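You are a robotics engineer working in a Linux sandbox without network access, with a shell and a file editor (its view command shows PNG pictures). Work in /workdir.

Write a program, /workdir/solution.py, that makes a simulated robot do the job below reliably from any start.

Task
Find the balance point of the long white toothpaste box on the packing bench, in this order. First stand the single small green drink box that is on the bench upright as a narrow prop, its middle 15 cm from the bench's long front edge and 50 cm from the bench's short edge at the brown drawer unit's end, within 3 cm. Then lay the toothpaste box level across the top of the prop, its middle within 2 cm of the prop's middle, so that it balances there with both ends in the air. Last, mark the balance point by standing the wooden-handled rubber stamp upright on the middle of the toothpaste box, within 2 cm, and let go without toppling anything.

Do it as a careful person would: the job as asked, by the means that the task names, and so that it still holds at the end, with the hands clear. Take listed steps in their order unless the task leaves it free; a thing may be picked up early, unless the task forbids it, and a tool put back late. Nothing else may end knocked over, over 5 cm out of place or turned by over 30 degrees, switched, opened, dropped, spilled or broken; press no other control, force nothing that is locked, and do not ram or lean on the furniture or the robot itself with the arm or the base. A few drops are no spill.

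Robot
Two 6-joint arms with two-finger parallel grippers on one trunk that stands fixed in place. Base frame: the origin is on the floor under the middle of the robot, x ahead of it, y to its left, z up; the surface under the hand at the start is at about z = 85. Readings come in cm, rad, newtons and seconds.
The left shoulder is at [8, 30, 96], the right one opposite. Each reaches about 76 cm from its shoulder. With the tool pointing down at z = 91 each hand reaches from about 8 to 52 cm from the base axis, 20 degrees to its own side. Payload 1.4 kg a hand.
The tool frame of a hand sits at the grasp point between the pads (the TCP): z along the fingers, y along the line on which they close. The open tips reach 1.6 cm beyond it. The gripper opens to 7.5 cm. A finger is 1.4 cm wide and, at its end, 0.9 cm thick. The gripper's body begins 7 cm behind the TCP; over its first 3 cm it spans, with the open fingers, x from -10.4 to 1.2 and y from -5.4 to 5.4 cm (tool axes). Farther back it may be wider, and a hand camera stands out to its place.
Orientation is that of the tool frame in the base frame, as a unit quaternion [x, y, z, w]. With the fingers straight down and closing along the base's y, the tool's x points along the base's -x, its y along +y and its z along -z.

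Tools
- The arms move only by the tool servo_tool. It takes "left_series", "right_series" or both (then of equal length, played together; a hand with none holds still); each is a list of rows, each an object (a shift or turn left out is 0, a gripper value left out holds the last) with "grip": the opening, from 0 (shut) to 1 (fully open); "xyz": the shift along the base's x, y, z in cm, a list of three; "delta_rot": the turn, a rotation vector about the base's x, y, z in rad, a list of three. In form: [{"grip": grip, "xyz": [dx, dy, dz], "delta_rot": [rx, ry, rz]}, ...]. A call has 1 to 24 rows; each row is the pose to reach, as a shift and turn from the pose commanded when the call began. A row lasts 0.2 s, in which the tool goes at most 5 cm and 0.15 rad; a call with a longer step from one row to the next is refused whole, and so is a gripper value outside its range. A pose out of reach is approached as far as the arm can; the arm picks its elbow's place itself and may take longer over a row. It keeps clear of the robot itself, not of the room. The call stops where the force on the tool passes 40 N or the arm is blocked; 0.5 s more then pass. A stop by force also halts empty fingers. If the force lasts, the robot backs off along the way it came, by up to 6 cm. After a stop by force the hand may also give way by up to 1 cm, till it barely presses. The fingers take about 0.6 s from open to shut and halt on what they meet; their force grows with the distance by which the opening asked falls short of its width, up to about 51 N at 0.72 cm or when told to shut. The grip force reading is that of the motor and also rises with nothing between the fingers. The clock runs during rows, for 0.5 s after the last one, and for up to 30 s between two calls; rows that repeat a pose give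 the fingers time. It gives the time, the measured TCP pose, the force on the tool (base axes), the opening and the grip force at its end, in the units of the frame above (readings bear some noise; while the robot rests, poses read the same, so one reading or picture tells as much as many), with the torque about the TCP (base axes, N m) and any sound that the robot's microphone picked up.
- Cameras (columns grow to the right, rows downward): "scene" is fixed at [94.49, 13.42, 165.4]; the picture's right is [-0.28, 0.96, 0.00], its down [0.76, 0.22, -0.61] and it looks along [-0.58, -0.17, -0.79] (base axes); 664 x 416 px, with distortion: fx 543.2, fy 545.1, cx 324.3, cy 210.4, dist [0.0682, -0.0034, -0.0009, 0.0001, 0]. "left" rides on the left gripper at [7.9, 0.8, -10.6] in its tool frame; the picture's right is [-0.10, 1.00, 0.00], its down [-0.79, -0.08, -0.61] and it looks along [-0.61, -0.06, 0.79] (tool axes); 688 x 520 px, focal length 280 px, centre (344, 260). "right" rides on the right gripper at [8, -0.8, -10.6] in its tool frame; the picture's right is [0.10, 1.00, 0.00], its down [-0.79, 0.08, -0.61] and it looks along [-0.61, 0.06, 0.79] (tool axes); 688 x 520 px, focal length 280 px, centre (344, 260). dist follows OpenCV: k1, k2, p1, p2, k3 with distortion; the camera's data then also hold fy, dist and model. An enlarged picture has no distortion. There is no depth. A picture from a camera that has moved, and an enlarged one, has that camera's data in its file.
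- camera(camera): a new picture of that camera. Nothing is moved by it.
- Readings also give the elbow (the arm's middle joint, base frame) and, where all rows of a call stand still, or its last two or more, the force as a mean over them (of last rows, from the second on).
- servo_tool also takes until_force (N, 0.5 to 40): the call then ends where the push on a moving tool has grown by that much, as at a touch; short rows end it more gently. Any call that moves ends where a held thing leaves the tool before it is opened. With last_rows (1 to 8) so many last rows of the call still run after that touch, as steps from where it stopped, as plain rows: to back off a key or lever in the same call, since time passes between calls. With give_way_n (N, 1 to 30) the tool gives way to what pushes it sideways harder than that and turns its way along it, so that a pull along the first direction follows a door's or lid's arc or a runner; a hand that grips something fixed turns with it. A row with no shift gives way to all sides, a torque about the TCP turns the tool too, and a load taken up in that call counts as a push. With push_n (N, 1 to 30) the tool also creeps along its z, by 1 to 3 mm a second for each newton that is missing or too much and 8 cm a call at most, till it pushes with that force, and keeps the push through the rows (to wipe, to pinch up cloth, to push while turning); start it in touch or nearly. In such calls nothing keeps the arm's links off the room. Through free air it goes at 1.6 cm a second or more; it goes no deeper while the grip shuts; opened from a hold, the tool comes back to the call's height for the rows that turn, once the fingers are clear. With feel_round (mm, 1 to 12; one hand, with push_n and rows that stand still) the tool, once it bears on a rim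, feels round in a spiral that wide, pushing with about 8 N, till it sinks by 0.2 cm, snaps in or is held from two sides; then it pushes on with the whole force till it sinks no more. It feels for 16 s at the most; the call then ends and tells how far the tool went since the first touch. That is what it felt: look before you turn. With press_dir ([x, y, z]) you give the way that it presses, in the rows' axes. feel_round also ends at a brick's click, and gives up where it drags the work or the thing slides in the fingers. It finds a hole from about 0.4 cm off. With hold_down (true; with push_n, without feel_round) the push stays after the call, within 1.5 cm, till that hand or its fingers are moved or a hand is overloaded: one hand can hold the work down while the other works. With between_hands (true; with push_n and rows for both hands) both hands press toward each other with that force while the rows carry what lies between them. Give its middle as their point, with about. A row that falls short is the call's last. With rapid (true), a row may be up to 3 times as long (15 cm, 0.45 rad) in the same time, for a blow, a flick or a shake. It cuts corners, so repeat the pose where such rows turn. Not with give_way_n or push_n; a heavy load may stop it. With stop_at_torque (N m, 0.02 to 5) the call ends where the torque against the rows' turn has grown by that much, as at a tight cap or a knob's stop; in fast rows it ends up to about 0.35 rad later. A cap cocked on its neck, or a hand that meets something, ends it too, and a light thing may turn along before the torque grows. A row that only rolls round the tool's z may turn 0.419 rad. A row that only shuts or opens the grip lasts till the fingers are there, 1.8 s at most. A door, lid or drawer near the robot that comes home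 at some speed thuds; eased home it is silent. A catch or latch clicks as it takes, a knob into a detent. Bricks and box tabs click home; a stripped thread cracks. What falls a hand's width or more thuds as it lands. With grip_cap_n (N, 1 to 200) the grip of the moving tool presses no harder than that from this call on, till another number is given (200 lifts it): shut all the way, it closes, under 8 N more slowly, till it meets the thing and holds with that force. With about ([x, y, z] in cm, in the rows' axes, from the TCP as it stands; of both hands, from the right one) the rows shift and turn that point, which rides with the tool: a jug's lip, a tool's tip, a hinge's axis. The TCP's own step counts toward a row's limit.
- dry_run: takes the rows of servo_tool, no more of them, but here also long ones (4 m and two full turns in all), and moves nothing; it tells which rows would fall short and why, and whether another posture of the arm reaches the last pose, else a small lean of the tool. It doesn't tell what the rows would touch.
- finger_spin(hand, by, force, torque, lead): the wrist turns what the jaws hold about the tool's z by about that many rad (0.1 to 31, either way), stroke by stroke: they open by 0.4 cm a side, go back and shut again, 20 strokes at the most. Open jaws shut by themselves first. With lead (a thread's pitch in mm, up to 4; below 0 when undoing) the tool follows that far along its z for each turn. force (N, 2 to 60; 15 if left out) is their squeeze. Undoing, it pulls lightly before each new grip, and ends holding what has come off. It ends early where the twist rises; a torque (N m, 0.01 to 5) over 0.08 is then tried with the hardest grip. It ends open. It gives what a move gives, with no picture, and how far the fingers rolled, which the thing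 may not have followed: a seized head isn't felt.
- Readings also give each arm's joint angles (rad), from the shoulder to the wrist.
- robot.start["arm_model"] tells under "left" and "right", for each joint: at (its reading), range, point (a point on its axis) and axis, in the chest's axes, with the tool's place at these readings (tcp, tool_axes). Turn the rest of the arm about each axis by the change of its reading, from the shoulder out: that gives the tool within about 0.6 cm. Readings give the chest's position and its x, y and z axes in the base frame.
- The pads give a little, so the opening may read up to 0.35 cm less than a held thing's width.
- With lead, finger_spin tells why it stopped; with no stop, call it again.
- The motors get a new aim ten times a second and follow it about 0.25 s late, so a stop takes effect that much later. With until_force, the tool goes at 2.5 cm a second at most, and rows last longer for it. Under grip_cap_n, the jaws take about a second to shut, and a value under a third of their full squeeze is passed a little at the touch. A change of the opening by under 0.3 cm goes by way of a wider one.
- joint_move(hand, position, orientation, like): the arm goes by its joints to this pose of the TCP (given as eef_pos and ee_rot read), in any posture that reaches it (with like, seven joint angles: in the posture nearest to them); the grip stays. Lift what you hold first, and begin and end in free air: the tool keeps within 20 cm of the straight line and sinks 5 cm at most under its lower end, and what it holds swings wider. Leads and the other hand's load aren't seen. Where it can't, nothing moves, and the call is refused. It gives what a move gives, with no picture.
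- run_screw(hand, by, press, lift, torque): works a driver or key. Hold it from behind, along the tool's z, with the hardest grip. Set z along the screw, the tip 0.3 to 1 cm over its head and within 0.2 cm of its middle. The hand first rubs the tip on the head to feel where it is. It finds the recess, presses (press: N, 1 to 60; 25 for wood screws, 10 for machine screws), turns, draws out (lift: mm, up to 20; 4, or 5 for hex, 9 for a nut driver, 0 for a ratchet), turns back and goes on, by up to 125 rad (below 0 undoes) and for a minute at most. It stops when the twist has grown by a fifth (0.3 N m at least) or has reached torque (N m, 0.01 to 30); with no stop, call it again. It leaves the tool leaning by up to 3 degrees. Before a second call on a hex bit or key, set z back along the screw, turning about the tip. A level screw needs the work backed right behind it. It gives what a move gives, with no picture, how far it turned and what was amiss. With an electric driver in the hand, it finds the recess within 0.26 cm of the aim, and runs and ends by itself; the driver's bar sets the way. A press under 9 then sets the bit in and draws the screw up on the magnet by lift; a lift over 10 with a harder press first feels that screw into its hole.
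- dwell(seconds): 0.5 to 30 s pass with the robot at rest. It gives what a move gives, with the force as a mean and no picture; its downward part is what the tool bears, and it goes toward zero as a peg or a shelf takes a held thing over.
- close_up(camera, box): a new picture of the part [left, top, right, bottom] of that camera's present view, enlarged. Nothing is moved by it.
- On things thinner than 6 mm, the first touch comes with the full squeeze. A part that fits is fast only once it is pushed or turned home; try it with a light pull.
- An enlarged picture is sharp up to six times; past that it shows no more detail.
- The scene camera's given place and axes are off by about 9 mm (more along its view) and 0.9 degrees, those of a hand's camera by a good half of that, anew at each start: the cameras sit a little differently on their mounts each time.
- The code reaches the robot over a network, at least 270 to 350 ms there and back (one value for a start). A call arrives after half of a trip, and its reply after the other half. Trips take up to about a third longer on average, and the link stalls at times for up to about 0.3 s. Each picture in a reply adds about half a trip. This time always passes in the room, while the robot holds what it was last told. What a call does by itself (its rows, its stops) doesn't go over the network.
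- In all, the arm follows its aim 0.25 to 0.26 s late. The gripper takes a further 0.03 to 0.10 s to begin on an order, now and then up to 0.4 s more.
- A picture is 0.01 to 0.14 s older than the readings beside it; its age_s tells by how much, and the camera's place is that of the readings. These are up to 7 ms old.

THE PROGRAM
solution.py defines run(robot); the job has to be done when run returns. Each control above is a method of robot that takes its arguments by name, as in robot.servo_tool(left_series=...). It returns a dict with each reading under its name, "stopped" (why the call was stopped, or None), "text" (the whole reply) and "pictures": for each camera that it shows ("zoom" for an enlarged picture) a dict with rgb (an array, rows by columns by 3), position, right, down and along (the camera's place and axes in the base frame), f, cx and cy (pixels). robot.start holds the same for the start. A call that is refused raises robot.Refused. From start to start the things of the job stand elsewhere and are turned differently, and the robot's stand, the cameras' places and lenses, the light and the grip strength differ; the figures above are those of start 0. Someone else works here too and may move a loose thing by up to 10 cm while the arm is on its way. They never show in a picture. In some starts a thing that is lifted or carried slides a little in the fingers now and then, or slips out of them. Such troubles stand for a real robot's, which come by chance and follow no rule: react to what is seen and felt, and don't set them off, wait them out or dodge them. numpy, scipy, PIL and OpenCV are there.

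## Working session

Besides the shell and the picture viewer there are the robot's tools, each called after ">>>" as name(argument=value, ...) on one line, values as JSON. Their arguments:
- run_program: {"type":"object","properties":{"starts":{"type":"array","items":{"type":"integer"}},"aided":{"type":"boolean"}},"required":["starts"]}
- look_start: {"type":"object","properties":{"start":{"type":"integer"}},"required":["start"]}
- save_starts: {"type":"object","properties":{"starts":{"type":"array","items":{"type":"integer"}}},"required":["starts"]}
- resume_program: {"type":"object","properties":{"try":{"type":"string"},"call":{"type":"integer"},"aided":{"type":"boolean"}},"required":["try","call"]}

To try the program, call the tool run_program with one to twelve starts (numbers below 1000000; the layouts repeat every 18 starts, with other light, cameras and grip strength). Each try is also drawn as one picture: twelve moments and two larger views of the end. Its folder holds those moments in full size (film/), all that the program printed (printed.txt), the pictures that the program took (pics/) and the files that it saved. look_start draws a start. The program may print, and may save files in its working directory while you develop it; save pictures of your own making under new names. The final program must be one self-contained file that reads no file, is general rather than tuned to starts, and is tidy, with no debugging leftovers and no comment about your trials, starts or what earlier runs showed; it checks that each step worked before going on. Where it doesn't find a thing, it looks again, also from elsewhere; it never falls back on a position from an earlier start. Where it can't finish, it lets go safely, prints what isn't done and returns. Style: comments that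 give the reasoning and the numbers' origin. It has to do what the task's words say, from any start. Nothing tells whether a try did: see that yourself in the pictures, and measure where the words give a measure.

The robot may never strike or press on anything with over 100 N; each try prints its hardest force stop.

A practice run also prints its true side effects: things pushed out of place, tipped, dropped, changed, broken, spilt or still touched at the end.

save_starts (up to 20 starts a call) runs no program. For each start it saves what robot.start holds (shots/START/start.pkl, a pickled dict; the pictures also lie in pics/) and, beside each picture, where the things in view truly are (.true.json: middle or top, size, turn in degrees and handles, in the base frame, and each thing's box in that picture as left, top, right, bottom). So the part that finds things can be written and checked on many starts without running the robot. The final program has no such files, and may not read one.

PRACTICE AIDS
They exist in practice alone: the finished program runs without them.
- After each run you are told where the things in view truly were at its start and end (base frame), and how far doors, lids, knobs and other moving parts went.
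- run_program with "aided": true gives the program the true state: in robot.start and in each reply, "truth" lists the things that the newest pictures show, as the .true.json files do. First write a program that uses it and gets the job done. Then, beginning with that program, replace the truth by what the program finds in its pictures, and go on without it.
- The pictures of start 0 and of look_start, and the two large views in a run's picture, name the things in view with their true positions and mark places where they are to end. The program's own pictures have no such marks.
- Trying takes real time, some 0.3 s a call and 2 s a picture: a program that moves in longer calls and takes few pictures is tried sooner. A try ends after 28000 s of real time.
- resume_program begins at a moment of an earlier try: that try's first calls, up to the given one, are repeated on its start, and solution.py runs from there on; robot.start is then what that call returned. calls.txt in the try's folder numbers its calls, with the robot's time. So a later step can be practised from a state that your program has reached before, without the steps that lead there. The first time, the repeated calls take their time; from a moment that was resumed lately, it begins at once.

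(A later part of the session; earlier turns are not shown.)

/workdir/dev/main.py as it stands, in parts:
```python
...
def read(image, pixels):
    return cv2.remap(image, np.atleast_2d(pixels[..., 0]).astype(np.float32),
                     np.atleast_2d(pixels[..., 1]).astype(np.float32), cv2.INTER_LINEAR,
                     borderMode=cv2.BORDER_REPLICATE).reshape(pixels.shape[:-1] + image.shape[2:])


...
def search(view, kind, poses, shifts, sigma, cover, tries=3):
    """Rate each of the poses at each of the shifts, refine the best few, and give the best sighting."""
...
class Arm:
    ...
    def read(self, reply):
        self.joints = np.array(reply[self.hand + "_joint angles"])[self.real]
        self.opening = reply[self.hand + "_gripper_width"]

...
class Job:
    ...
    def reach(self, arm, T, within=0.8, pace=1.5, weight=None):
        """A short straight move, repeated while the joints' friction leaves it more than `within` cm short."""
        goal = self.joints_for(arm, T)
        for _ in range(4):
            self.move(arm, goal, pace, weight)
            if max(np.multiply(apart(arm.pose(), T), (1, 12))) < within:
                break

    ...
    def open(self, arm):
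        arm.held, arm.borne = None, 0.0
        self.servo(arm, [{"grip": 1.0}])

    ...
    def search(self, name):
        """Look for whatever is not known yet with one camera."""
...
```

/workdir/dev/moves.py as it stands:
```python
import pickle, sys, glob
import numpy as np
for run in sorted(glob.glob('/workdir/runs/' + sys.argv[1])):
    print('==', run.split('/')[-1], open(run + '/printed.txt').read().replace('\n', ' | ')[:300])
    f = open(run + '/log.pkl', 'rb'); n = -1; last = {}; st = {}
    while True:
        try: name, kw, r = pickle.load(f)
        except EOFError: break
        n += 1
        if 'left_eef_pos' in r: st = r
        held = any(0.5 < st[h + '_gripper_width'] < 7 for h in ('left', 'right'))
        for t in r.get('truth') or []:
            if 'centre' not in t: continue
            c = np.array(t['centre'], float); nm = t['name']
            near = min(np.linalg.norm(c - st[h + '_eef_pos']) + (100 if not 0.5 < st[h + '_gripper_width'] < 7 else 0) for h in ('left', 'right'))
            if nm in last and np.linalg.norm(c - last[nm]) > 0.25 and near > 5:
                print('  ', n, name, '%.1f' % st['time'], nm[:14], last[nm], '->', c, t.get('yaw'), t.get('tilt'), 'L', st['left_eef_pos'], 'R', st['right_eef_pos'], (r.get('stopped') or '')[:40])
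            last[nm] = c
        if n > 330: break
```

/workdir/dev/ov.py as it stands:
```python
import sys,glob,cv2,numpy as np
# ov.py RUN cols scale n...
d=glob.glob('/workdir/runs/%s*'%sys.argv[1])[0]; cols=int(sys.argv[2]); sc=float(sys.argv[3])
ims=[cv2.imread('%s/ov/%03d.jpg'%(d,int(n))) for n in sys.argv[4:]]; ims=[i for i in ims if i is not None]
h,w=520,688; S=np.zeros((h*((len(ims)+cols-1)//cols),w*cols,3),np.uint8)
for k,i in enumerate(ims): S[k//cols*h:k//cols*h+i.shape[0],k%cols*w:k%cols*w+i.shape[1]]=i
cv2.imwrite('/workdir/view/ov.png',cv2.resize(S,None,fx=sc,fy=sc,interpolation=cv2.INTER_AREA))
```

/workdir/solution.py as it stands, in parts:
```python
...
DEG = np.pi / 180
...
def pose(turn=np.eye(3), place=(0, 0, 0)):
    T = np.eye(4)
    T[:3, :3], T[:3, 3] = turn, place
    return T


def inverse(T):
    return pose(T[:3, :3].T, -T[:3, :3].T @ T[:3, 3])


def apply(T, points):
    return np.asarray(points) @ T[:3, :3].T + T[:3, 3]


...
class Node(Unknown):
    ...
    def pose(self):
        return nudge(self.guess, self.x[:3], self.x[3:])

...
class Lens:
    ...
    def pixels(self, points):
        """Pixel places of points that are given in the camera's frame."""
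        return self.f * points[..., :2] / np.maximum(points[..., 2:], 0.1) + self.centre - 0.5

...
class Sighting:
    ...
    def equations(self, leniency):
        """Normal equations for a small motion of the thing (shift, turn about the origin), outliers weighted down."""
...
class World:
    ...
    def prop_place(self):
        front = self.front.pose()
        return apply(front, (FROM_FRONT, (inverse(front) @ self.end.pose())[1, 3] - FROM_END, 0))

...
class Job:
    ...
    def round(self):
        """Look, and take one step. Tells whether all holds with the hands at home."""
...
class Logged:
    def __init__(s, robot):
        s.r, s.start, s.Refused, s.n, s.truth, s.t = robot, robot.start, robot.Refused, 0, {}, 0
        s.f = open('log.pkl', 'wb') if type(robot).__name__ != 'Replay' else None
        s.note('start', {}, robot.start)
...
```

```bash
cd /workdir; sed -i "s/if 'centre' not in t: continue/if 'centre' not in t or t['name'][:5] not in ('barle', 'tooth', 'rubbe'): continue/" dev/moves.py; python dev/moves.py '01[12]_*' | cut -c1-175 | head -60
```

```text
== 011_start1 Done: prop, toothpaste box and stamp stand. | calls 184 cpu 118 | 
== 011_start2 Done: prop, toothpaste box and stamp stand. | calls 182 cpu 107 | 
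== 011_start3 Done: prop, toothpaste box and stamp stand. | calls 183 cpu 119 | 
   123 servo_tool 209.1 toothpaste box [50.   3.9 99.5] -> [50.   4.1 99.3] 5.0 0 L [50.03, 3.45, 100.09] R [36.87, -34.76, 111.95] 
== 011_start5 Done: prop, toothpaste box and stamp stand. | calls 190 cpu 116 | 
== 012_start10 Setback: the toothpaste box would not line up with its place | Setback: no place to put the toothpaste box down | Setback: no place to put the toothpaste box do
== 012_start11 Setback: the toothpaste box is not where it was | Setback: the toothpaste box slipped out of the fingers | Setback: the stamp would not line up with its place |
   72 servo_tool 140.7 toothpaste box [50.1 17.2 86.9] -> [47.9 22.4 86.9] 176.0 0 L [44.94, 16.94, 92.98] R [38.46, -34.94, 112.79] 
   157 servo_tool 291.6 toothpaste box [45.4  3.8 99.2] -> [45.2  4.  99.3] 131.0 0 L [45.32, 3.14, 100.06] R [38.44, -34.95, 112.94] 
   302 servo_tool 603.7 rubber stamp [ 47.8 -17.9  89.2] -> [ 48.5 -18.1  88.9] 76.0 0 L [38.86, 33.82, 113.74] R [47.35, -17.79, 91.48] 
== 012_start12 Done: prop, toothpaste box and stamp stand. | calls 193 cpu 135 | 
   124 servo_tool 224.3 toothpaste box [50.3 -1.1 99.3] -> [50.1 -0.9 99.3] 166.0 0 L [51.34, -0.89, 99.42] R [38.39, -33.59, 113.32] 
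== 012_start13 Setback: the toothpaste box is not where it was | Done: prop, toothpaste box and stamp stand. | calls 197 cpu 166 | 
   79 servo_tool 159.2 toothpaste box [50.7 26.8 86.9] -> [55.  31.2 86.9] -154.0 0 L [46.3, 24.93, 92.03] R [37.38, -34.0, 112.29] 
   80 close_up 159.2 toothpaste box [55.  31.2 86.9] -> [57.5 33.9 86.9] -154.0 0 L [46.3, 24.93, 92.03] R [37.38, -34.0, 112.29] 
   137 servo_tool 264.1 toothpaste box [45.2  9.6 99.5] -> [45.3  9.9 99.3] 131.0 0 L [46.07, 9.67, 98.59] R [37.32, -34.01, 112.58] 
== 012_start14 Setback: the toothpaste box is not where it was | Setback: no way found to move the toothpaste box | Done: prop, toothpaste box and stamp stand. | calls 196 cpu
   73 servo_tool 151.5 toothpaste box [47.5 26.4 86.9] -> [50.1 26.  86.9] -70.0 0 L [45.75, 30.75, 92.01] R [38.07, -33.97, 113.39] 
   74 servo_tool 153.8 toothpaste box [50.1 26.  86.9] -> [56.7 23.5 86.9] -70.0 0 L [48.54, 26.62, 89.53] R [38.07, -33.97, 113.4] 
   75 servo_tool 155.3 toothpaste box [56.7 23.5 86.9] -> [57.3 22.4 86.9] -71.0 0 L [49.16, 25.8, 89.25] R [38.07, -33.97, 113.4] 
   86 servo_tool 175.4 toothpaste box [57.3 22.4 86.9] -> [53.4 22.6 87.1] -72.0 90 L [31.08, 34.67, 105.14] R [38.07, -33.97, 113.41] 
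== 012_start15 Done: prop, toothpaste box and stamp stand. | calls 236 cpu 238 | 
   228 servo_tool 468.6 rubber stamp [ 45.2  -1.  105.6] -> [ 45.4  -1.  105.1] -71.0 1 L [38.43, 34.62, 113.65] R [44.82, -0.3, 109.07] 
== 012_start16 Setback: the right arm was stopped: stopped in row 10 (right hand): the held thing left the tool; the commanded pose is now the measured one | Setback: the drin
   41 servo_tool 96.7 barley tea dri [59.5 -5.4 92.6] -> [59.8 -5.4 91.5] None None L [37.6, 34.08, 111.47] R [60.79, -5.6, 97.44] 
   45 servo_tool 104.8 barley tea dri [59.9 -5.3 91.5] -> [58.8 -2.2 91.2] None None L [37.58, 34.11, 111.47] R [52.22, 5.56, 101.5] stopped in row 10 (right hand): the held
   79 servo_tool 163.2 barley tea dri [58.6 -2.1 93.5] -> [58.6 -2.1 91.4] None None L [60.02, -2.0, 96.54] R [37.93, -33.84, 112.89] 
   83 servo_tool 171.1 barley tea dri [58.8 -2.3 91.4] -> [45.5  8.8 95.6] None None L [46.5, 9.49, 100.82] R [37.93, -33.85, 112.9] 
   87 servo_tool 175.9 barley tea dri [45.6  8.8 95.6] -> [45.   8.8 94.5] None None L [46.15, 9.77, 99.78] R [37.93, -33.83, 112.91] 
   88 servo_tool 177.1 barley tea dri [45.   8.8 94.5] -> [44.8  9.  93.6] None None L [46.04, 9.91, 98.88] R [37.93, -33.85, 112.91] 
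   92 servo_tool 182.3 barley tea dri [44.7  9.1 93.6] -> [44.9  9.4 93.2] None None L [46.14, 9.97, 98.52] R [37.92, -33.84, 112.91] 
   93 servo_tool 183.5 barley tea dri [44.9  9.4 93.2] -> [45.   9.3 93.5] None None L [46.28, 9.92, 98.79] R [37.92, -33.85, 112.91] 
   97 servo_tool 188.4 barley tea dri [45.1  9.3 93.6] -> [45.3  9.  93.2] None None L [46.47, 9.67, 98.36] R [37.92, -33.84, 112.92] 
   98 servo_tool 189.5 barley tea dri [45.3  9.  93.2] -> [45.   9.2 92. ] None None L [46.2, 9.7, 97.19] R [37.92, -33.84, 112.92] 
   103 close_up 191.7 barley tea dri [45.   9.1 92. ] -> [45.3  8.7 91.9] None None L [46.22, 9.72, 97.21] R [37.92, -33.84, 112.92] 
   105 servo_tool 197.4 barley tea dri [45.2  8.7 91.8] -> [45.1  8.8 91.5] None None L [46.21, 9.95, 96.81] R [37.92, -33.84, 112.93] 
   111 servo_tool 206.1 barley tea dri [45.1  8.7 91.3] -> [45.1  8.  91.2] None None L [46.28, 9.71, 96.52] R [37.88, -33.84, 112.95] 
   117 servo_tool 229.1 toothpaste box [51.9 25.2 86.9] -> [49.1 31.1 86.9] 60.0 0 L [51.09, 26.59, 94.65] R [37.87, -33.84, 112.96] 
   237 servo_tool 476.0 rubber stamp [ 44.9   8.2 105.1] -> [ 45.    8.5 105.1] -19.0 0 L [41.43, 11.6, 108.97] R [37.81, -33.79, 113.0] 
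== 012_start4 Setback: the toothpaste box slipped out of the fingers | Done: prop, toothpaste box and stamp stand. | calls 230 cpu 182 | 
   101 servo_tool 187.7 toothpaste box [55.1 12.  88.2] -> [55.2 12.  86.9] -163.0 0 L [56.15, 11.43, 93.01] R [36.86, -34.01, 111.87] stopped in row 1 (left hand): the held t
   160 servo_tool 296.5 toothpaste box [50.1 -1.5 99.3] -> [50.2 -1.2 99.3] 167.0 1 L [50.62, -2.46, 101.32] R [36.86, -34.02, 111.88] 
   222 servo_tool 419.1 rubber stamp [ 50.2  -1.3 105.1] -> [ 50.4  -0.9 105.1] -36.0 0 L [38.35, 33.07, 113.43] R [50.81, -1.77, 105.56] 
== 012_start6 Done: prop, toothpaste box and stamp stand. | calls 195 cpu 152 | 
   121 servo_tool 224.5 barley tea dri [45.3  4.1 91.2] -> [45.1  4.3 91.2] None None L [46.27, 3.94, 99.42] R [38.65, -34.28, 114.14] 
   121 servo_tool 224.5 toothpaste box [45.4  3.8 99.2] -> [45.1  4.5 99.3] -1.0 1 L [46.27, 3.94, 99.42] R [38.65, -34.28, 114.14] 
   122 servo_tool 227.0 toothpaste box [45.1  4.5 99.3] -> [45.3  4.2 99.3] -1.0 1 L [41.01, 3.67, 103.11] R [38.65, -34.27, 114.14] 
   187 servo_tool 356.3 rubber stamp [ 45.3   4.1 105.1] -> [ 45.4   4.5 105.1] 174.0 0 L [37.86, 34.2, 113.07] R [44.68, 4.33, 108.11] 
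== 012_start7 Setback: the toothpaste box is not where it was | Done: prop, toothpaste box and stamp stand. | calls 200 cpu 161 | 
   80 servo_tool 161.4 toothpaste box [51.7 16.9 86.9] -> [47.2 13.  86.9] 174.0 0 L [47.24, 16.96, 93.45] R [37.84, -34.2, 112.98] 
   139 servo_tool 255.1 toothpaste box [50.3 -1.  99.7] -> [50.3 -1.  99.3] 130.0 0 L [50.44, -2.21, 101.18] R [37.81, -34.22, 113.22] 
== 012_start8 Done: prop, toothpaste box and stamp stand. | calls 192 cpu 151 | 
== 012_start9 Setback: the drink box would not come to rest | Setback: no clear way for the right arm | Setback: the drink box would not come to rest | Setback: the drink box 
```

```bash
cd /workdir; python - <<'E'
import pickle, glob, os, json
run='runs/012_start9'
f=open(run+'/log.pkl','rb'); n=-1; out=[]
while True:
    try: name,kw,r=pickle.load(f)
    except EOFError: break
    n+=1
    if n<24: out.append('%d:%s%s'%(n,name[:3],list(r['pictures'])))
print(' '.join(out)); print(' '.join(sorted(os.path.basename(p) for p in glob.glob(run+'/pics/*.png'))[:30])); print(len(glob.glob(run+'/pics/*.png')), n)
print(open(sorted(glob.glob(run+'/pics/*.json'))[5]).read()[:400])
E
grep -v "    reach" runs/012_start9/trace.txt | cut -c1-170 | head -32
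```

```text
0:sta['scene', 'right', 'left'] 1:ser[] 2:ser[] 3:ser[] 4:ser[] 5:cam['scene'] 6:clo['zoom'] 7:clo['zoom'] 8:clo['zoom'] 9:cam['left'] 10:clo['zoom'] 11:cam['left'] 12:cam['right'] 13:clo['zoom'] 14:cam['right'] 15:ser[] 16:cam['left'] 17:ser[] 18:cam['left'] 19:ser[] 20:ser[] 21:cam['right'] 22:clo['zoom'] 23:clo['zoom']
000_left.png 000_right.png 000_scene.png 006_scene.png 007_zoom.png 008_zoom.png 010_zoom.png 011_left.png 013_zoom.png 014_left.png 015_right.png 017_zoom.png 018_right.png 021_left.png 023_left.png 028_right.png 029_zoom.png 030_zoom.png 032_zoom.png 033_zoom.png 035_zoom.png 041_right.png 042_zoom.png 043_zoom.png 045_right.png 046_zoom.png 048_zoom.png 053_right.png 054_zoom.png 055_zoom.png
558 1007
{"position": [100.39, -79.47, 164.58], "right": [0.834, 0.5517, 0.0], "down": [0.2928, -0.4425, -0.8476], "along": [-0.4676, 0.7069, -0.5306], "f": 2722.6, "cx": -41.8, "cy": 85.9, "age_s": 0.02}
[  5  14s]   front (33.8 -0.0 85.0 y0 l0.0)
[  6  14s]   relocate drink box (58.5 -10.1 91.2 y44 l0.0) s0.80 true [59.5, -11.0, 91.2] y-136.0 t0 err [-1.01  0.9   0.05]
[  7  14s]   relocate toothpaste box (53.7 25.7 86.9 y44 l0.1) s0.84 true [55.4, 23.6, 86.9] y-137.0 t0 err [-1.69  2.15 -0.  ]
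[  8  14s]   relocate stamp (49.7 -8.6 88.9 y154 l0.1) s0.81 true [51.0, -9.9, 88.9] y-22.0 t0 err [-1.25  1.29  0.  ]
[  8  14s]   relocate pink box (70.9 11.6 90.0 y82 l0.0) s0.78
[  8  14s]   relocate pink box (69.2 27.8 90.0 y94 l0.0) s0.86
[  8  14s]   relocate pink box (70.7 19.8 90.0 y106 l0.0) s0.62
[  8  14s] review 
        drink box (58.3 -9.8 91.3 y44 l0.1) n1 true [59.5, -11.0, 91.2] y-136.0 t0 err [-1.19  1.17  0.05] 
        toothpaste box (53.9 25.4 86.9 y44 l0.1) n1 true [55.4, 23.6, 86.9] y-137.0 t0 err [-1.49  1.75 -0.  ] 
        stamp (49.8 -8.9 88.9 y154 l0.1) n1 true [51.0, -9.9, 88.9] y-22.0 t0 err [-1.15  0.99  0.  ] None
[ 10  14s]   calibrate left True [ 0.15 -0.09 -3.38  7.78  0.83  0.39] [ 1.02 -1.66 -2.61] [1.36 1.33 1.17]
[ 13  14s]   calibrate right True [-0.04 -0.61  0.99  4.72  1.06  0.35] [ 1.53 -1.63 -2.72] [1.36 1.47 1.01]
[ 16  51s]   end [59.9] None
[ 18  56s]   end [59.9, 59.9] [45.94  9.92 85.  ]
[ 19  62s] PLAN drink box right cost 1.5 tilt 55 to [45.94  9.92 85.  ]
[ 23  68s]   relocate drink box (57.4 -11.0 91.3 y44 l0.3) r0.91 l0.80 s0.80 true [59.5, -11.0, 91.2] y-136.0 t0 err [-2.09 -0.03  0.06]
[ 27  73s]   relocate drink box (57.5 -11.0 91.3 y43 l0.3) r0.91 l0.82 s0.82 true [59.5, -11.0, 91.2] y-136.0 t0 err [-1.99 -0.03  0.05]
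[ 34  80s]   relocate drink box (57.6 -10.9 91.3 y43 l0.4) r0.88 l0.80 s0.76 true [59.5, -11.0, 91.2] y-136.0 t0 err [-1.93  0.14  0.06]
[ 38  84s]   relocate drink box (57.7 -10.9 91.3 y43 l0.3) r0.90 l0.78 s0.68 true [59.5, -11.0, 91.2] y-136.0 t0 err [-1.84  0.14  0.06]
[ 41  93s] picked width 3.62
[ 44  93s]   held (57.7 -10.9 94.5 y44 l1.0) r0.92 l0.82 s0.81 grasp [1.89 0.05 1.45] true [59.4, -11.0, 94.5] yNone tNone err [-1.74  0.07 -0.02]
[ 50 103s]   held (46.5 10.5 96.1 y43 l1.1) r0.91 l0.83 s0.82 grasp [1.91 0.03 1.41] true [48.4, 10.2, 95.5] yNone tNone err [-1.91  0.27  0.62]
[ 54 107s]   held (46.8 10.5 93.8 y44 l0.6) r0.92 l0.83 s0.79 grasp [1.91 0.03 1.39] true [48.7, 10.2, 93.1] yNone tNone err [-1.89  0.27  0.67]
[ 54 107s]   lined up 2.5 [-0.23  0.07  2.52]
[ 59 112s]   held (47.0 10.4 92.1 y45 l0.6) r0.91 l0.86 s0.83 grasp [1.89 0.03 1.39] true [49.0, 10.1, 91.4] yNone tNone err [-2.01  0.34  0.7 ]
[ 59 112s]   lined up 1.0 [-0.08 -0.06  0.85]
[ 63 119s]   lowered gap 0.42
[ 67 120s]   held (47.3 10.5 91.9 y45 l0.8) r0.90 l0.82 s0.75 grasp [1.92 0.03 1.32] true [49.2, 10.2, 91.2] yNone tNone err [-1.94  0.31  0.67]
[ 74 130s]   held (47.4 10.6 92.9 y44 l0.6) r0.91 l0.83 s0.80 grasp [ 1.91 -0.01  1.37] true [49.3, 10.3, 92.2] yNone tNone err [-1.87  0.3   0.7 ]
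[ 80 137s]   held (47.1 10.6 92.4 y45 l0.5) r0.92 l0.86 s0.81 grasp [ 1.87 -0.02  1.4 ] true [49.1, 10.3, 91.8] yNone tNone err [-2.    0.33  0.62]
[ 80 137s]   lined up 1.0 [-0.06 -0.04  1.17]
```

```bash
cd /workdir; cat > dev/replay.py <<'E'
"""Serve a logged try to a program again. Pictures are looked up by stop and camera; servo calls advance."""
import pickle, glob, os, re
import numpy as np, cv2
class End(Exception): pass
class Replay:
    class Refused(Exception): pass
    def __init__(s, run, upto=10**9):
        s.dir = glob.glob('/workdir/runs/' + run)[0]; s.upto = upto
        f = open(s.dir + '/log.pkl', 'rb'); s.log = []
        while len(s.log) <= upto:
            try: s.log.append(pickle.load(f))
            except EOFError: break
        files = sorted((p for p in glob.glob(s.dir + '/pics/*.png') if not os.path.basename(p).startswith('000_')), key=lambda p: int(os.path.basename(p).split('_')[0]))
        s.files = dict(zip([n for n, e in enumerate(s.log) if n and e[2]['pictures']], files))
        s.start = s.log[0][2]
        for k, p in s.start['pictures'].items(): p['rgb'] = cv2.imread('%s/pics/000_%s.png' % (s.dir, k))[..., ::-1].copy()
        s.n = 0
    def reply(s, n):
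        r = dict(s.log[n][2]); r['pictures'] = {k: dict(p, rgb=cv2.imread(s.files[n])[..., ::-1].copy()) for k, p in r['pictures'].items()}
        return r
    def servo_tool(s, **kw):
        s.n += 1
        while s.n < len(s.log) and s.log[s.n][0] != 'servo_tool': s.n += 1
        if s.n >= len(s.log): raise End
        return s.reply(s.n)
    def picture(s, name, camera):
        a = s.n
        while s.log[a][0] not in ('servo_tool', 'start'): a -= 1
        b = s.n + 1
        while b < len(s.log) and s.log[b][0] != 'servo_tool': b += 1
        if s.n + 1 >= len(s.log): raise End
        order = list(range(s.n + 1, b)) + list(range(s.n, a, -1))
        c = [n for n in order if s.log[n][1].get('camera') == camera]
        c = [n for n in c if s.log[n][0] == name] or c
        if not c: raise End
        s.n = max(s.n, c[0]); r = s.reply(c[0]); p = list(r['pictures'].values())[0]
        r['pictures'] = {'zoom' if name == 'close_up' else camera: p}
        return r
    def camera(s, camera): return s.picture('camera', camera)
    def close_up(s, camera, box): return s.picture('close_up', camera)
def load(path):
    g = {'__name__': 'prog'}; exec(compile(open(path).read(), path, 'exec'), g); return g
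E
cat > dev/r1.py <<'E'
import sys, os; sys.path.insert(0, '/workdir/dev')
from replay import *
os.makedirs('/tmp/rp', exist_ok=True); os.chdir('/tmp/rp')
R = Replay(sys.argv[1], int(sys.argv[2])); g = load(sys.argv[3] if len(sys.argv) > 3 else R.dir + '/solution.py')
jobs = []; old = g['Job'].__init__
def init(s, r): jobs.append(s); old(s, r)
g['Job'].__init__ = init
try: g['run'](R)
except End: pass
w = jobs[0].world; globals().update({k: g[k] for k in ('apply', 'inverse', 'DEG')})
for s in w.sightings:
    pts = apply(inverse(s.lens.camera.pose()) @ s.node.pose(), s.points)
    miss = np.sum((s.found - s.lens.pixels(pts)) * s.normals, 1) / s.noise
    print(getattr(getattr(s.lens.camera, 'arm', None), 'hand', 'scene'), getattr(s.kind, 'name', 'edge'), s.node.pose()[:2, 3].round(1), 'score %.2f share %.2f' % (s.score, s.share), 'inl %.2f' % (np.sum(s.weight * (abs(miss) < 2)) / s.weight.sum()), 'rms %.1f' % np.sqrt(np.sum(s.weight * miss ** 2) / s.weight.sum()))
print(w.scene.x[:3], w.scene.x[3:] / DEG, [a.offsets.x / DEG for a in w.arms.values()], w.end and w.prop_place())
E
export OMP_NUM_THREADS=1 OPENBLAS_NUM_THREADS=1; time python dev/r1.py 012_start9 19 | head -50; python dev/ov.py 012_start9 3 0.6 5 9 10 12 16 18
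```

```text
calls 19 cpu 44
scene edge [31.3 -0.1] score 0.71 share 1.00 inl 1.00 rms 0.4
scene drink box [ 57.1 -11. ] score 0.80 share 1.00 inl 0.91 rms 1.2
scene toothpaste box [51.2 25.7] score 0.84 share 1.00 inl 0.83 rms 1.6
scene stamp [48.6 -9.9] score 0.81 share 1.00 inl 0.70 rms 1.6
scene pink box [69.4 10.1] score 0.78 share 1.00 inl 0.90 rms 1.2
scene pink box [67.8 26. ] score 0.86 share 0.72 inl 0.59 rms 2.4
scene pink box [69.  19.1] score 0.62 share 0.51 inl 0.98 rms 0.7
left drink box [ 57.1 -11. ] score 0.77 share 1.00 inl 0.96 rms 1.0
left toothpaste box [51.2 25.7] score 0.82 share 0.46 inl 0.86 rms 1.8
left stamp [48.6 -9.9] score 0.84 share 0.95 inl 0.90 rms 1.3
left pink box [69.4 10.1] score 0.88 share 0.51 inl 1.00 rms 0.3
left pink box [67.8 26. ] score 0.87 share 0.83 inl 0.97 rms 0.9
left drink box [ 57.1 -11. ] score 0.82 share 1.00 inl 0.94 rms 1.1
left toothpaste box [51.2 25.7] score 0.84 share 0.48 inl 0.86 rms 1.3
left stamp [48.6 -9.9] score 0.82 share 1.00 inl 0.97 rms 1.0
left pink box [69.4 10.1] score 0.90 share 0.60 inl 1.00 rms 0.5
left pink box [67.8 26. ] score 0.87 share 0.73 inl 0.96 rms 1.0
right drink box [ 57.1 -11. ] score 0.89 share 1.00 inl 0.97 rms 0.8
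right stamp [48.6 -9.9] score 0.82 share 1.00 inl 0.85 rms 1.2
right pink box [69.4 10.1] score 0.79 share 0.81 inl 0.99 rms 0.7
right pink box [67.8 26. ] score 0.79 share 0.68 inl 0.99 rms 0.5
right drink box [ 57.1 -11. ] score 0.90 share 1.00 inl 0.90 rms 0.9
right stamp [48.6 -9.9] score 0.77 share 1.00 inl 0.91 rms 1.1
right pink box [69.4 10.1] score 0.89 share 0.86 inl 1.00 rms 0.7
right pink box [67.8 26. ] score 0.86 share 0.62 inl 1.00 rms 0.6
left pink box [69.4 10.1] score 0.88 share 0.58 inl 1.00 rms 0.5
left pink box [67.8 26. ] score 0.88 share 0.50 inl 0.98 rms 0.6
left pink box [67.8 26. ] score 0.87 share 0.76 inl 0.99 rms 0.5
left edge [43.8 59.9] score 0.74 share 0.88 inl 0.99 rms 0.5
left edge [43.8 59.9] score 0.48 share 1.00 inl 0.91 rms 1.3
[ 1.61 -1.82 -2.76] [1.38 1.5  0.82] [array([-0.04,  0.58, -2.82,  6.16, -0.16,  0.44]), array([ 0.11, -0.53,  0.94,  4.37,  1.21,  0.83])] [45.94  9.92 85.  ]
real	0m45.422s
user	0m44.052s
sys	0m0.799s
```

View /workdir/view/ov.png

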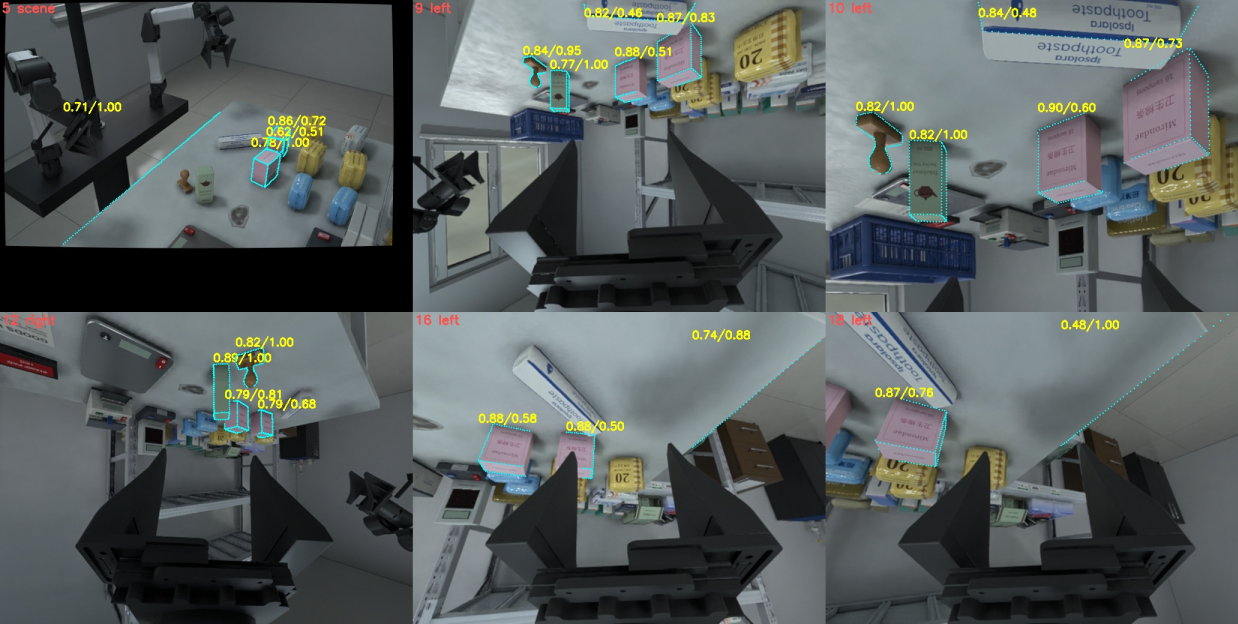

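```bash
cd /workdir; cat > dev/release.py <<'E'
import pickle, sys, glob
import numpy as np
np.set_printoptions(precision=1, suppress=True)
for run in sorted(glob.glob('/workdir/runs/' + sys.argv[1])):
    f = open(run + '/log.pkl', 'rb'); n = -1; st = None; tr = {}; out = []
    while n < 330:
        try: name, kw, r = pickle.load(f)
        except EOFError: break
        n += 1; old = dict(tr)
        for t in r.get('truth') or []:
            if 'centre' in t and t['name'][:5] in ('barle', 'tooth', 'rubbe'): tr[t['name'][0]] = np.array(t['centre'], float)
        for h in ('left', 'right'):
            rows = kw.get(h + '_series')
            if rows and rows[-1].get('grip', 0) > 0.9 and 1 < st[h + '_gripper_width'] < 7:
                k = min(old, key=lambda k: np.linalg.norm(old[k] - st[h + '_eef_pos']))
                out.append('%s h%s o%s' % (k, np.subtract(r[h + '_eef_pos'], st[h + '_eef_pos']), tr[k] - old[k]))
        if 'left_eef_pos' in r: st = r
    print(run[-11:], ' | '.join(out[:4]))
E
python dev/release.py '01[12]_*' | cut -c1-200
```

```text
/011_start1 b h[ 0.   0.1 -0.1] o[0. 0. 0.] | t h[ 0.  -0.  -0.1] o[0.  0.1 0. ] | r h[-0.3 -0.2 -0.4] o[0.  0.2 0.1]
/011_start2 b h[ 0.  0. -0.] o[0. 0. 0.] | t h[-0.   0.1 -0.1] o[0.  0.2 0. ] | r h[ 0. -0.  0.] o[0.1 0.  0. ]
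/011_start3 b h[0. 0. 0.] o[0. 0. 0.] | t h[ 0.   0.1 -0. ] o[ 0.   0.2 -0.2] | r h[ 0. -0.  0.] o[ 0.   0.1 -0.1]
/011_start5 b h[-0. -0. -0.] o[0. 0. 0.] | t h[-0. -0.  0.] o[0. 0. 0.] | r h[-0.  -0.1 -0.2] o[0.2 0.  0. ]
012_start10 b h[-0.1  0.1 -0.4] o[-0.1  0.1  0. ]
012_start11 b h[-0.1  0.   0. ] o[0. 0. 0.] | t h[-0.  0.  0.] o[-0.2  0.2  0.1] | r h[ 0.  0. -0.] o[ 0.7 -0.2 -0.3]
012_start12 b h[0. 0. 0.] o[0.1 0.  0. ] | t h[-0. -0.  0.] o[-0.2  0.2  0. ] | r h[-0. -0. -0.] o[ 0.1  0.1 -0.1]
012_start13 b h[-0.  0.  0.] o[ 0.  -0.1  0. ] | t h[-0.  0. -0.] o[ 0.1  0.3 -0.2] | r h[-0.1  0.  -0.1] o[0.1 0.1 0. ]
012_start14 b h[-0.1 -0.   0. ] o[0. 0. 0.] | t h[-0. -0. -0.] o[0.  0.2 0. ] | r h[ 0.1 -0.1 -0. ] o[0.1 0.  0. ]
012_start15 b h[ 0. -0.  0.] o[-0.1  0.   0. ] | t h[0.  0.  0.1] o[ 0.   0.1 -0.2] | t h[-0.  0.  0.] o[ 0.1  0.1 -0.1] | r h[0.  0.1 0. ] o[ 0.2  0.  -0.5]
012_start16 b h[-0. -0. -0.] o[ 0.  -0.7 -0.1] | t h[-0. -0. -0.] o[ 0.   0.1 -0.1] | r h[ 0. -0.  0.] o[0.  0.2 0. ]
/012_start4 b h[-0.   0.1 -0.1] o[0. 0. 0.] | t h[ 0.1 -0.   0.1] o[0.1 0.3 0. ] | r h[-0.1 -0.1 -0.2] o[0.2 0.4 0. ]
/012_start6 b h[ 0. -0.  0.] o[ 0.  -0.1  0. ] | t h[ 0. -0.  0.] o[-0.3  0.7  0.1] | r h[-0.2 -0.  -0.1] o[0.1 0.4 0. ]
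/012_start7 b h[0. 0. 0.] o[0. 0. 0.] | t h[-0. -0. -0.] o[ 0.   0.  -0.4] | r h[ 0.  -0.1 -0.1] o[-0.1 -0.1 -0.2]
/012_start8 b h[-0.1  0.   0. ] o[0. 0. 0.] | t h[ 0.  -0.1  0. ] o[ 0.1  0.2 -0.1] | r h[ 0. -0. -0.] o[ 0.1  0.2 -0.1]
/012_start9 b h[ 0. -0. -0.] o[ 0.1 -0.1  0. ] | b h[-0.2 -0.1 -0.5] o[-0.1  0.   0. ]
```

```bash
cd /workdir; cat > dev/r2.py <<'E'
# shadow test: leave-one-out surprise of each new sighting
import sys, os; sys.path.insert(0, '/workdir/dev')
from replay import *
os.makedirs('/tmp/rp%d' % os.getpid(), exist_ok=True); os.chdir('/tmp/rp%d' % os.getpid())
R = Replay(sys.argv[1], int(sys.argv[2])); g = load(R.dir + '/solution.py'); out = []
def surprises(sightings, k):
    motions = [{} for _ in sightings]
    for s, motion in zip(sightings, motions):
        for u, M in s.node.motions() + [(u, -M) for u, M in s.lens.camera.motions()]: motion[u] = motion.get(u, 0) + M
    unknowns = list(dict.fromkeys(u for motion in motions for u in motion)); first = {u: 6 * k for k, u in enumerate(unknowns)}
    sigma, now = np.concatenate([u.sigma for u in unknowns]), np.concatenate([u.x for u in unknowns])
    H, b = np.diag(sigma ** -2), -now / sigma ** 2; parts = []
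    for sighting, motion in zip(sightings, motions):
        columns, M = np.concatenate([first[u] + np.arange(6) for u in motion]), np.hstack(list(motion.values()))
        H6, b6 = sighting.equations(100); H[np.ix_(columns, columns)] += M.T @ H6 @ M; b[columns] += M.T @ b6
        parts.append((columns, M, H6, b6))
    C = np.linalg.inv(H); dx = C @ b; res = []
    for columns, M, H6, b6 in parts[-k:]:
        left = b6 - H6 @ M @ dx[columns]
        res.append(left @ np.linalg.lstsq(H6 - H6 @ M @ C[np.ix_(columns, columns)] @ M.T @ H6, left, rcond=1e-11)[0])
    return res
def add(self, sightings):
    for s, node in sightings: s.node = node; self.sightings.append(s)
    if sightings:
        g['solve'](self.sightings, (100,))
        for (s, node), c in zip(sightings, surprises(self.sightings, len(sightings))):
            out.append((R.n, getattr(getattr(s.lens.camera, 'arm', None), 'hand', 'scene')[0], getattr(s.kind, 'name', 'edge')[:5], type(node).__name__[0], s.score, s.share, c))
        g['solve'](self.sightings, (20, 6, 3, 2))
g['World'].add = add
try: g['run'](R)
except End: pass
c = np.array([o[-1] for o in out])
print(sys.argv[1], 'n', len(c), 'pct', np.percentile(c, (50, 90, 97)).round(), ' '.join('%d%s-%s%s(%.2f/%.2f)%.0f' % o for o in sorted(sorted(out, key=lambda o: -o[-1])[:6])))
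E
export OMP_NUM_THREADS=1 OPENBLAS_NUM_THREADS=1; (for a in "012_start9 70" "012_start10 150" "012_start11 200" "012_start15 236" "011_start1 184" "012_start7 200"; do echo $a; done) | xargs -P2 -L1 python dev/r2.py | grep -v -e ^Set -e ^calls -e ^Done
```

```text
012_start9 n 69 pct [ 5. 15. 51.] 9l-pink N(0.87/0.83)81 9l-stampN(0.84/0.95)38 9l-toothN(0.82/0.46)157 50l-drinkH(0.83/0.81)29 50r-drinkH(0.91/0.82)18 50s-drinkH(0.82/0.67)51
Not done: the placing of the toothpaste box, the stamp
012_start10 n 200 pct [ 6. 21. 38.] 106l-toothH(0.65/0.88)80 106s-toothH(0.81/0.74)41 110l-toothH(0.77/0.87)58 115l-toothH(0.70/0.87)70 119l-toothH(0.71/0.87)45 119r-pink N(0.66/0.47)101
012_start11 n 200 pct [ 6. 21. 60.] 137l-toothH(0.67/0.68)78 144l-toothH(0.68/0.71)64 156r-drinkN(0.81/0.78)73 178s-stampN(0.84/0.76)67 193l-stampH(0.79/0.85)79 198s-stampH(0.74/0.75)76
012_start15 n 246 pct [ 6. 18. 36.] 10l-toothN(0.60/1.00)52 97r-drinkN(0.82/0.67)46 97r-toothH(0.71/0.70)53 132r-toothN(0.84/0.57)90 132s-toothN(0.71/0.78)42 145r-toothN(0.81/0.40)43
011_start1 n 198 pct [ 5. 14. 22.] 103r-toothH(0.69/0.90)24 108r-stampN(0.94/0.48)26 125l-pink N(0.87/0.70)26 125l-stampN(0.89/0.61)41 125l-toothN(0.60/1.00)31 125r-stampN(0.80/1.00)25
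012_start7 n 221 pct [ 5. 16. 24.] 61l-drinkH(0.87/0.73)29 68l-drinkH(0.82/0.77)61 68s-drinkH(0.87/0.77)30 119l-toothH(0.77/1.00)26 138r-toothH(0.75/0.90)41 138s-toothH(0.80/0.75)34
```

```bash
cd /workdir; grep -v "    reach" runs/012_start10/trace.txt | awk -F'[][ ]+' '$2>=85 && $2<=125' | cut -c1-175 | head -14; python dev/ov.py 012_start10 3 0.5 104 105 106 113 114 115
```

```text
[ 86 174s]   relocate toothpaste box (47.0 24.5 86.9 y45 l0.1) l0.66 r0.67 s0.76 true [46.3, 24.9, 86.9] y45.0 t0 err [ 0.7  -0.39 -0.  ]
[ 90 179s]   relocate toothpaste box (47.0 24.6 86.9 y45 l0.0) l0.62 r0.68 s0.76 true [46.3, 24.9, 86.9] y45.0 t0 err [ 0.69 -0.29 -0.02]
[ 93 189s] picked width 4.12
[ 96 189s]   held (46.9 24.7 90.2 y45 l1.2) l0.64 r0.64 s0.77 grasp [-0.27  0.03  0.27] true [46.2, 24.9, 90.3] y45.0 t0 err [ 0.66 -0.16 -0.09]
[101 203s]   held (45.9 9.1 103.8 y-16 l2.7) l0.80 r0.71 s0.79 grasp [-0.15 -0.03  0.18] true [45.1, 9.2, 103.8] y-15.0 t1 err [ 0.81 -0.13  0.05]
[106 212s]   held (45.7 8.8 101.3 y-14 l9.7) l0.65 r0.82 s0.81 grasp [ 0.02 -0.07  0.44] true [45.0, 8.7, 101.6] y-14.0 t3 err [ 0.7   0.05 -0.29]
[110 219s]   held (46.0 8.4 102.1 y-15 l4.7) l0.77 r0.67 s0.80 grasp [-0.38 -0.07  0.27] true [45.2, 8.6, 102.1] y-14.0 t11 err [ 0.8  -0.22 -0.01]
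[115 226s]   held (45.9 8.4 101.8 y-15 l3.7) l0.70 r0.68 s0.79 grasp [-0.32 -0.03  0.2 ] true [45.1, 8.6, 101.8] y-14.0 t7 err [ 0.81 -0.23  0.02]
[119 234s]   held (45.7 9.0 101.6 y-14 l6.9) l0.71 r0.77 s0.80 grasp [-0.08  0.02  0.45] true [44.9, 9.1, 101.9] y-14.0 t3 err [ 0.79 -0.08 -0.3 ]
[119 234s] SETBACK the toothpaste box would not line up with its place
[123 240s] review 
```

View /workdir/view/ov.png

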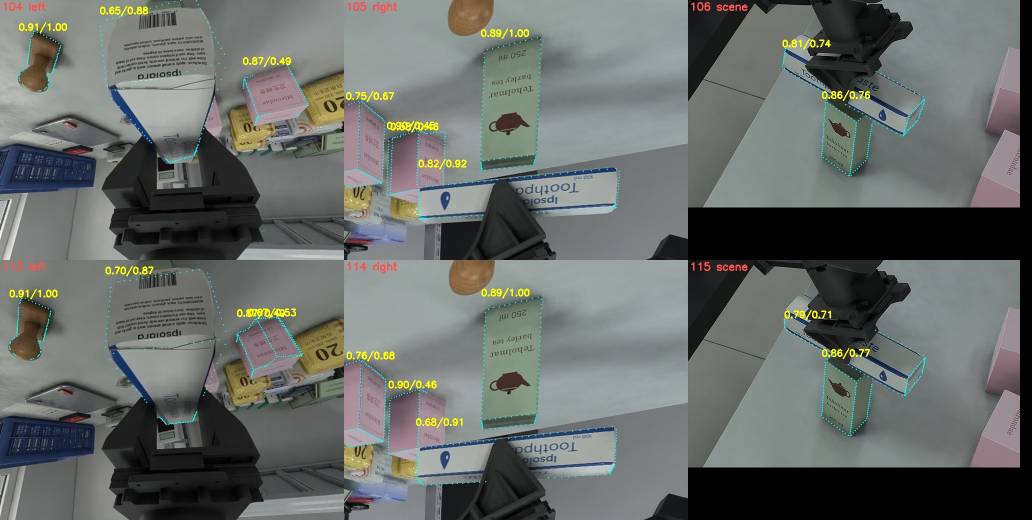

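```bash
cd /workdir; python - <<'E'
import glob, re, numpy as np
m=[]
for f in glob.glob('runs/01[12]_*/trace.txt'):
    for l in open(f):
        g=re.search(r'\[ *(\d+).*reach.*miss \[(.*)\] ([\d.]+) deg',l)
        if g and int(g[1])<330: m.append((np.linalg.norm([float(x) for x in g[2].split()]),float(g[3]),f[9:16],g[1]))
a=np.array([x[:2] for x in m]); print(len(a),np.percentile(a,(50,90,99),axis=0).round(2).T); print([(round(x[0],1),)+x[1:] for x in sorted(m)[-5:]]); print([(round(x[0],1),)+x[1:] for x in sorted(m,key=lambda x:x[1])[-4:]])
E
grep -h "picked" runs/01[12]_*/trace.txt | awk '{print $NF}' | sort -n | tr '\n' ' '; echo; grep -v "    reach" runs/012_start11/trace.txt | awk -F'[][ ]+' '$2>=185 && $2<=215' | cut -c1-170 | head -8; python - <<'E'
import cv2,glob,numpy as np
ims=[cv2.imread(f) for f in ['/workdir/runs/012_start14/ov/%03d.jpg'%n for n in (72,90,7)]+['/workdir/runs/012_start10/ov/%03d.jpg'%n for n in (7,6)]+['/workdir/runs/012_start9/ov/%03d.jpg'%n for n in (7,6)]+['/workdir/runs/012_start11/ov/%03d.jpg'%n for n in (7,6)]]
ims=[cv2.resize(i,(400,250),interpolation=cv2.INTER_AREA) for i in ims]
cv2.imwrite('/workdir/view/ov.png',np.vstack([np.hstack(ims[k:k+3]) for k in (0,3,6)]))
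E
```

```text
753 [[0.3  0.71 1.06]
 [0.5  1.1  1.6 ]]
[(np.float64(1.1), 1.1, 'start13', '47'), (np.float64(1.1), 1.5, 'start5/', '100'), (np.float64(1.1), 1.3, 'start6/', '101'), (np.float64(1.2), 1.2, 'start6/', '47'), (np.float64(2.1), 4.8, 'start14', '77')]
[(np.float64(0.6), 1.9, 'start16', '154'), (np.float64(0.4), 2.2, 'start5/', '99'), (np.float64(0.3), 2.6, 'start3/', '98'), (np.float64(2.1), 4.8, 'start14', '77')]
2.93 2.93 2.95 2.96 2.96 2.99 2.99 2.99 2.99 3.00 3.00 3.00 3.00 3.03 3.03 3.26 3.50 3.51 3.53 3.54 3.57 3.57 3.58 3.60 3.61 3.61 3.61 3.62 3.62 3.62 3.63 3.63 3.63 3.64 3.64 3.67 3.72 3.74 3.93 4.09 4.11 4.11 4.11 4.12 4.12 4.12 4.13 4.13 4.13 4.13 4.13 4.14 4.14 4.14 4.15 4.68 4.95 
[185 352s] picked width 3.00
[188 352s]   held (32.8 -14.7 92.2 y141 l6.0) r0.84 l0.66 s0.76 grasp [1.57 0.03 1.72] true [32.9, -14.8, 92.1] y140.0 t1 err [-0.13  0.1   0.1 ]
[193 361s]   held (44.8 4.8 108.8 y127 l4.7) r0.89 l0.79 s0.77 grasp [1.8  0.12 1.67] true [45.0, 4.4, 108.7] y126.0 t7 err [-0.23  0.42  0.07]
[198 370s]   held (45.0 4.6 107.8 y129 l3.4) r0.87 l0.77 s0.74 grasp [1.78 0.09 1.72] true [45.2, 4.2, 107.7] y125.0 t8 err [-0.17  0.38  0.06]
[203 381s]   held (44.8 4.5 107.8 y125 l0.5) r0.87 l0.66 s0.79 grasp [1.79 0.07 1.74] true [44.9, 4.1, 107.8] y122.0 t5 err [-0.09  0.41  0.03]
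[203 381s]   lined up 2.5 [-0.08  0.01  2.53]
[207 390s]   held (44.7 4.7 106.2 y123 l3.3) r0.87 l0.78 s0.67 grasp [1.75 0.09 1.75] true [44.8, 4.4, 106.1] y123.0 t4 err [-0.15  0.29  0.06]
[212 399s]   held (45.0 4.7 106.0 y126 l5.1) r0.88 l0.79 s0.70 grasp [1.72 0.08 1.91] true [45.0, 4.3, 106.0] y125.0 t7 err [-0.02  0.44 -0.04]
```

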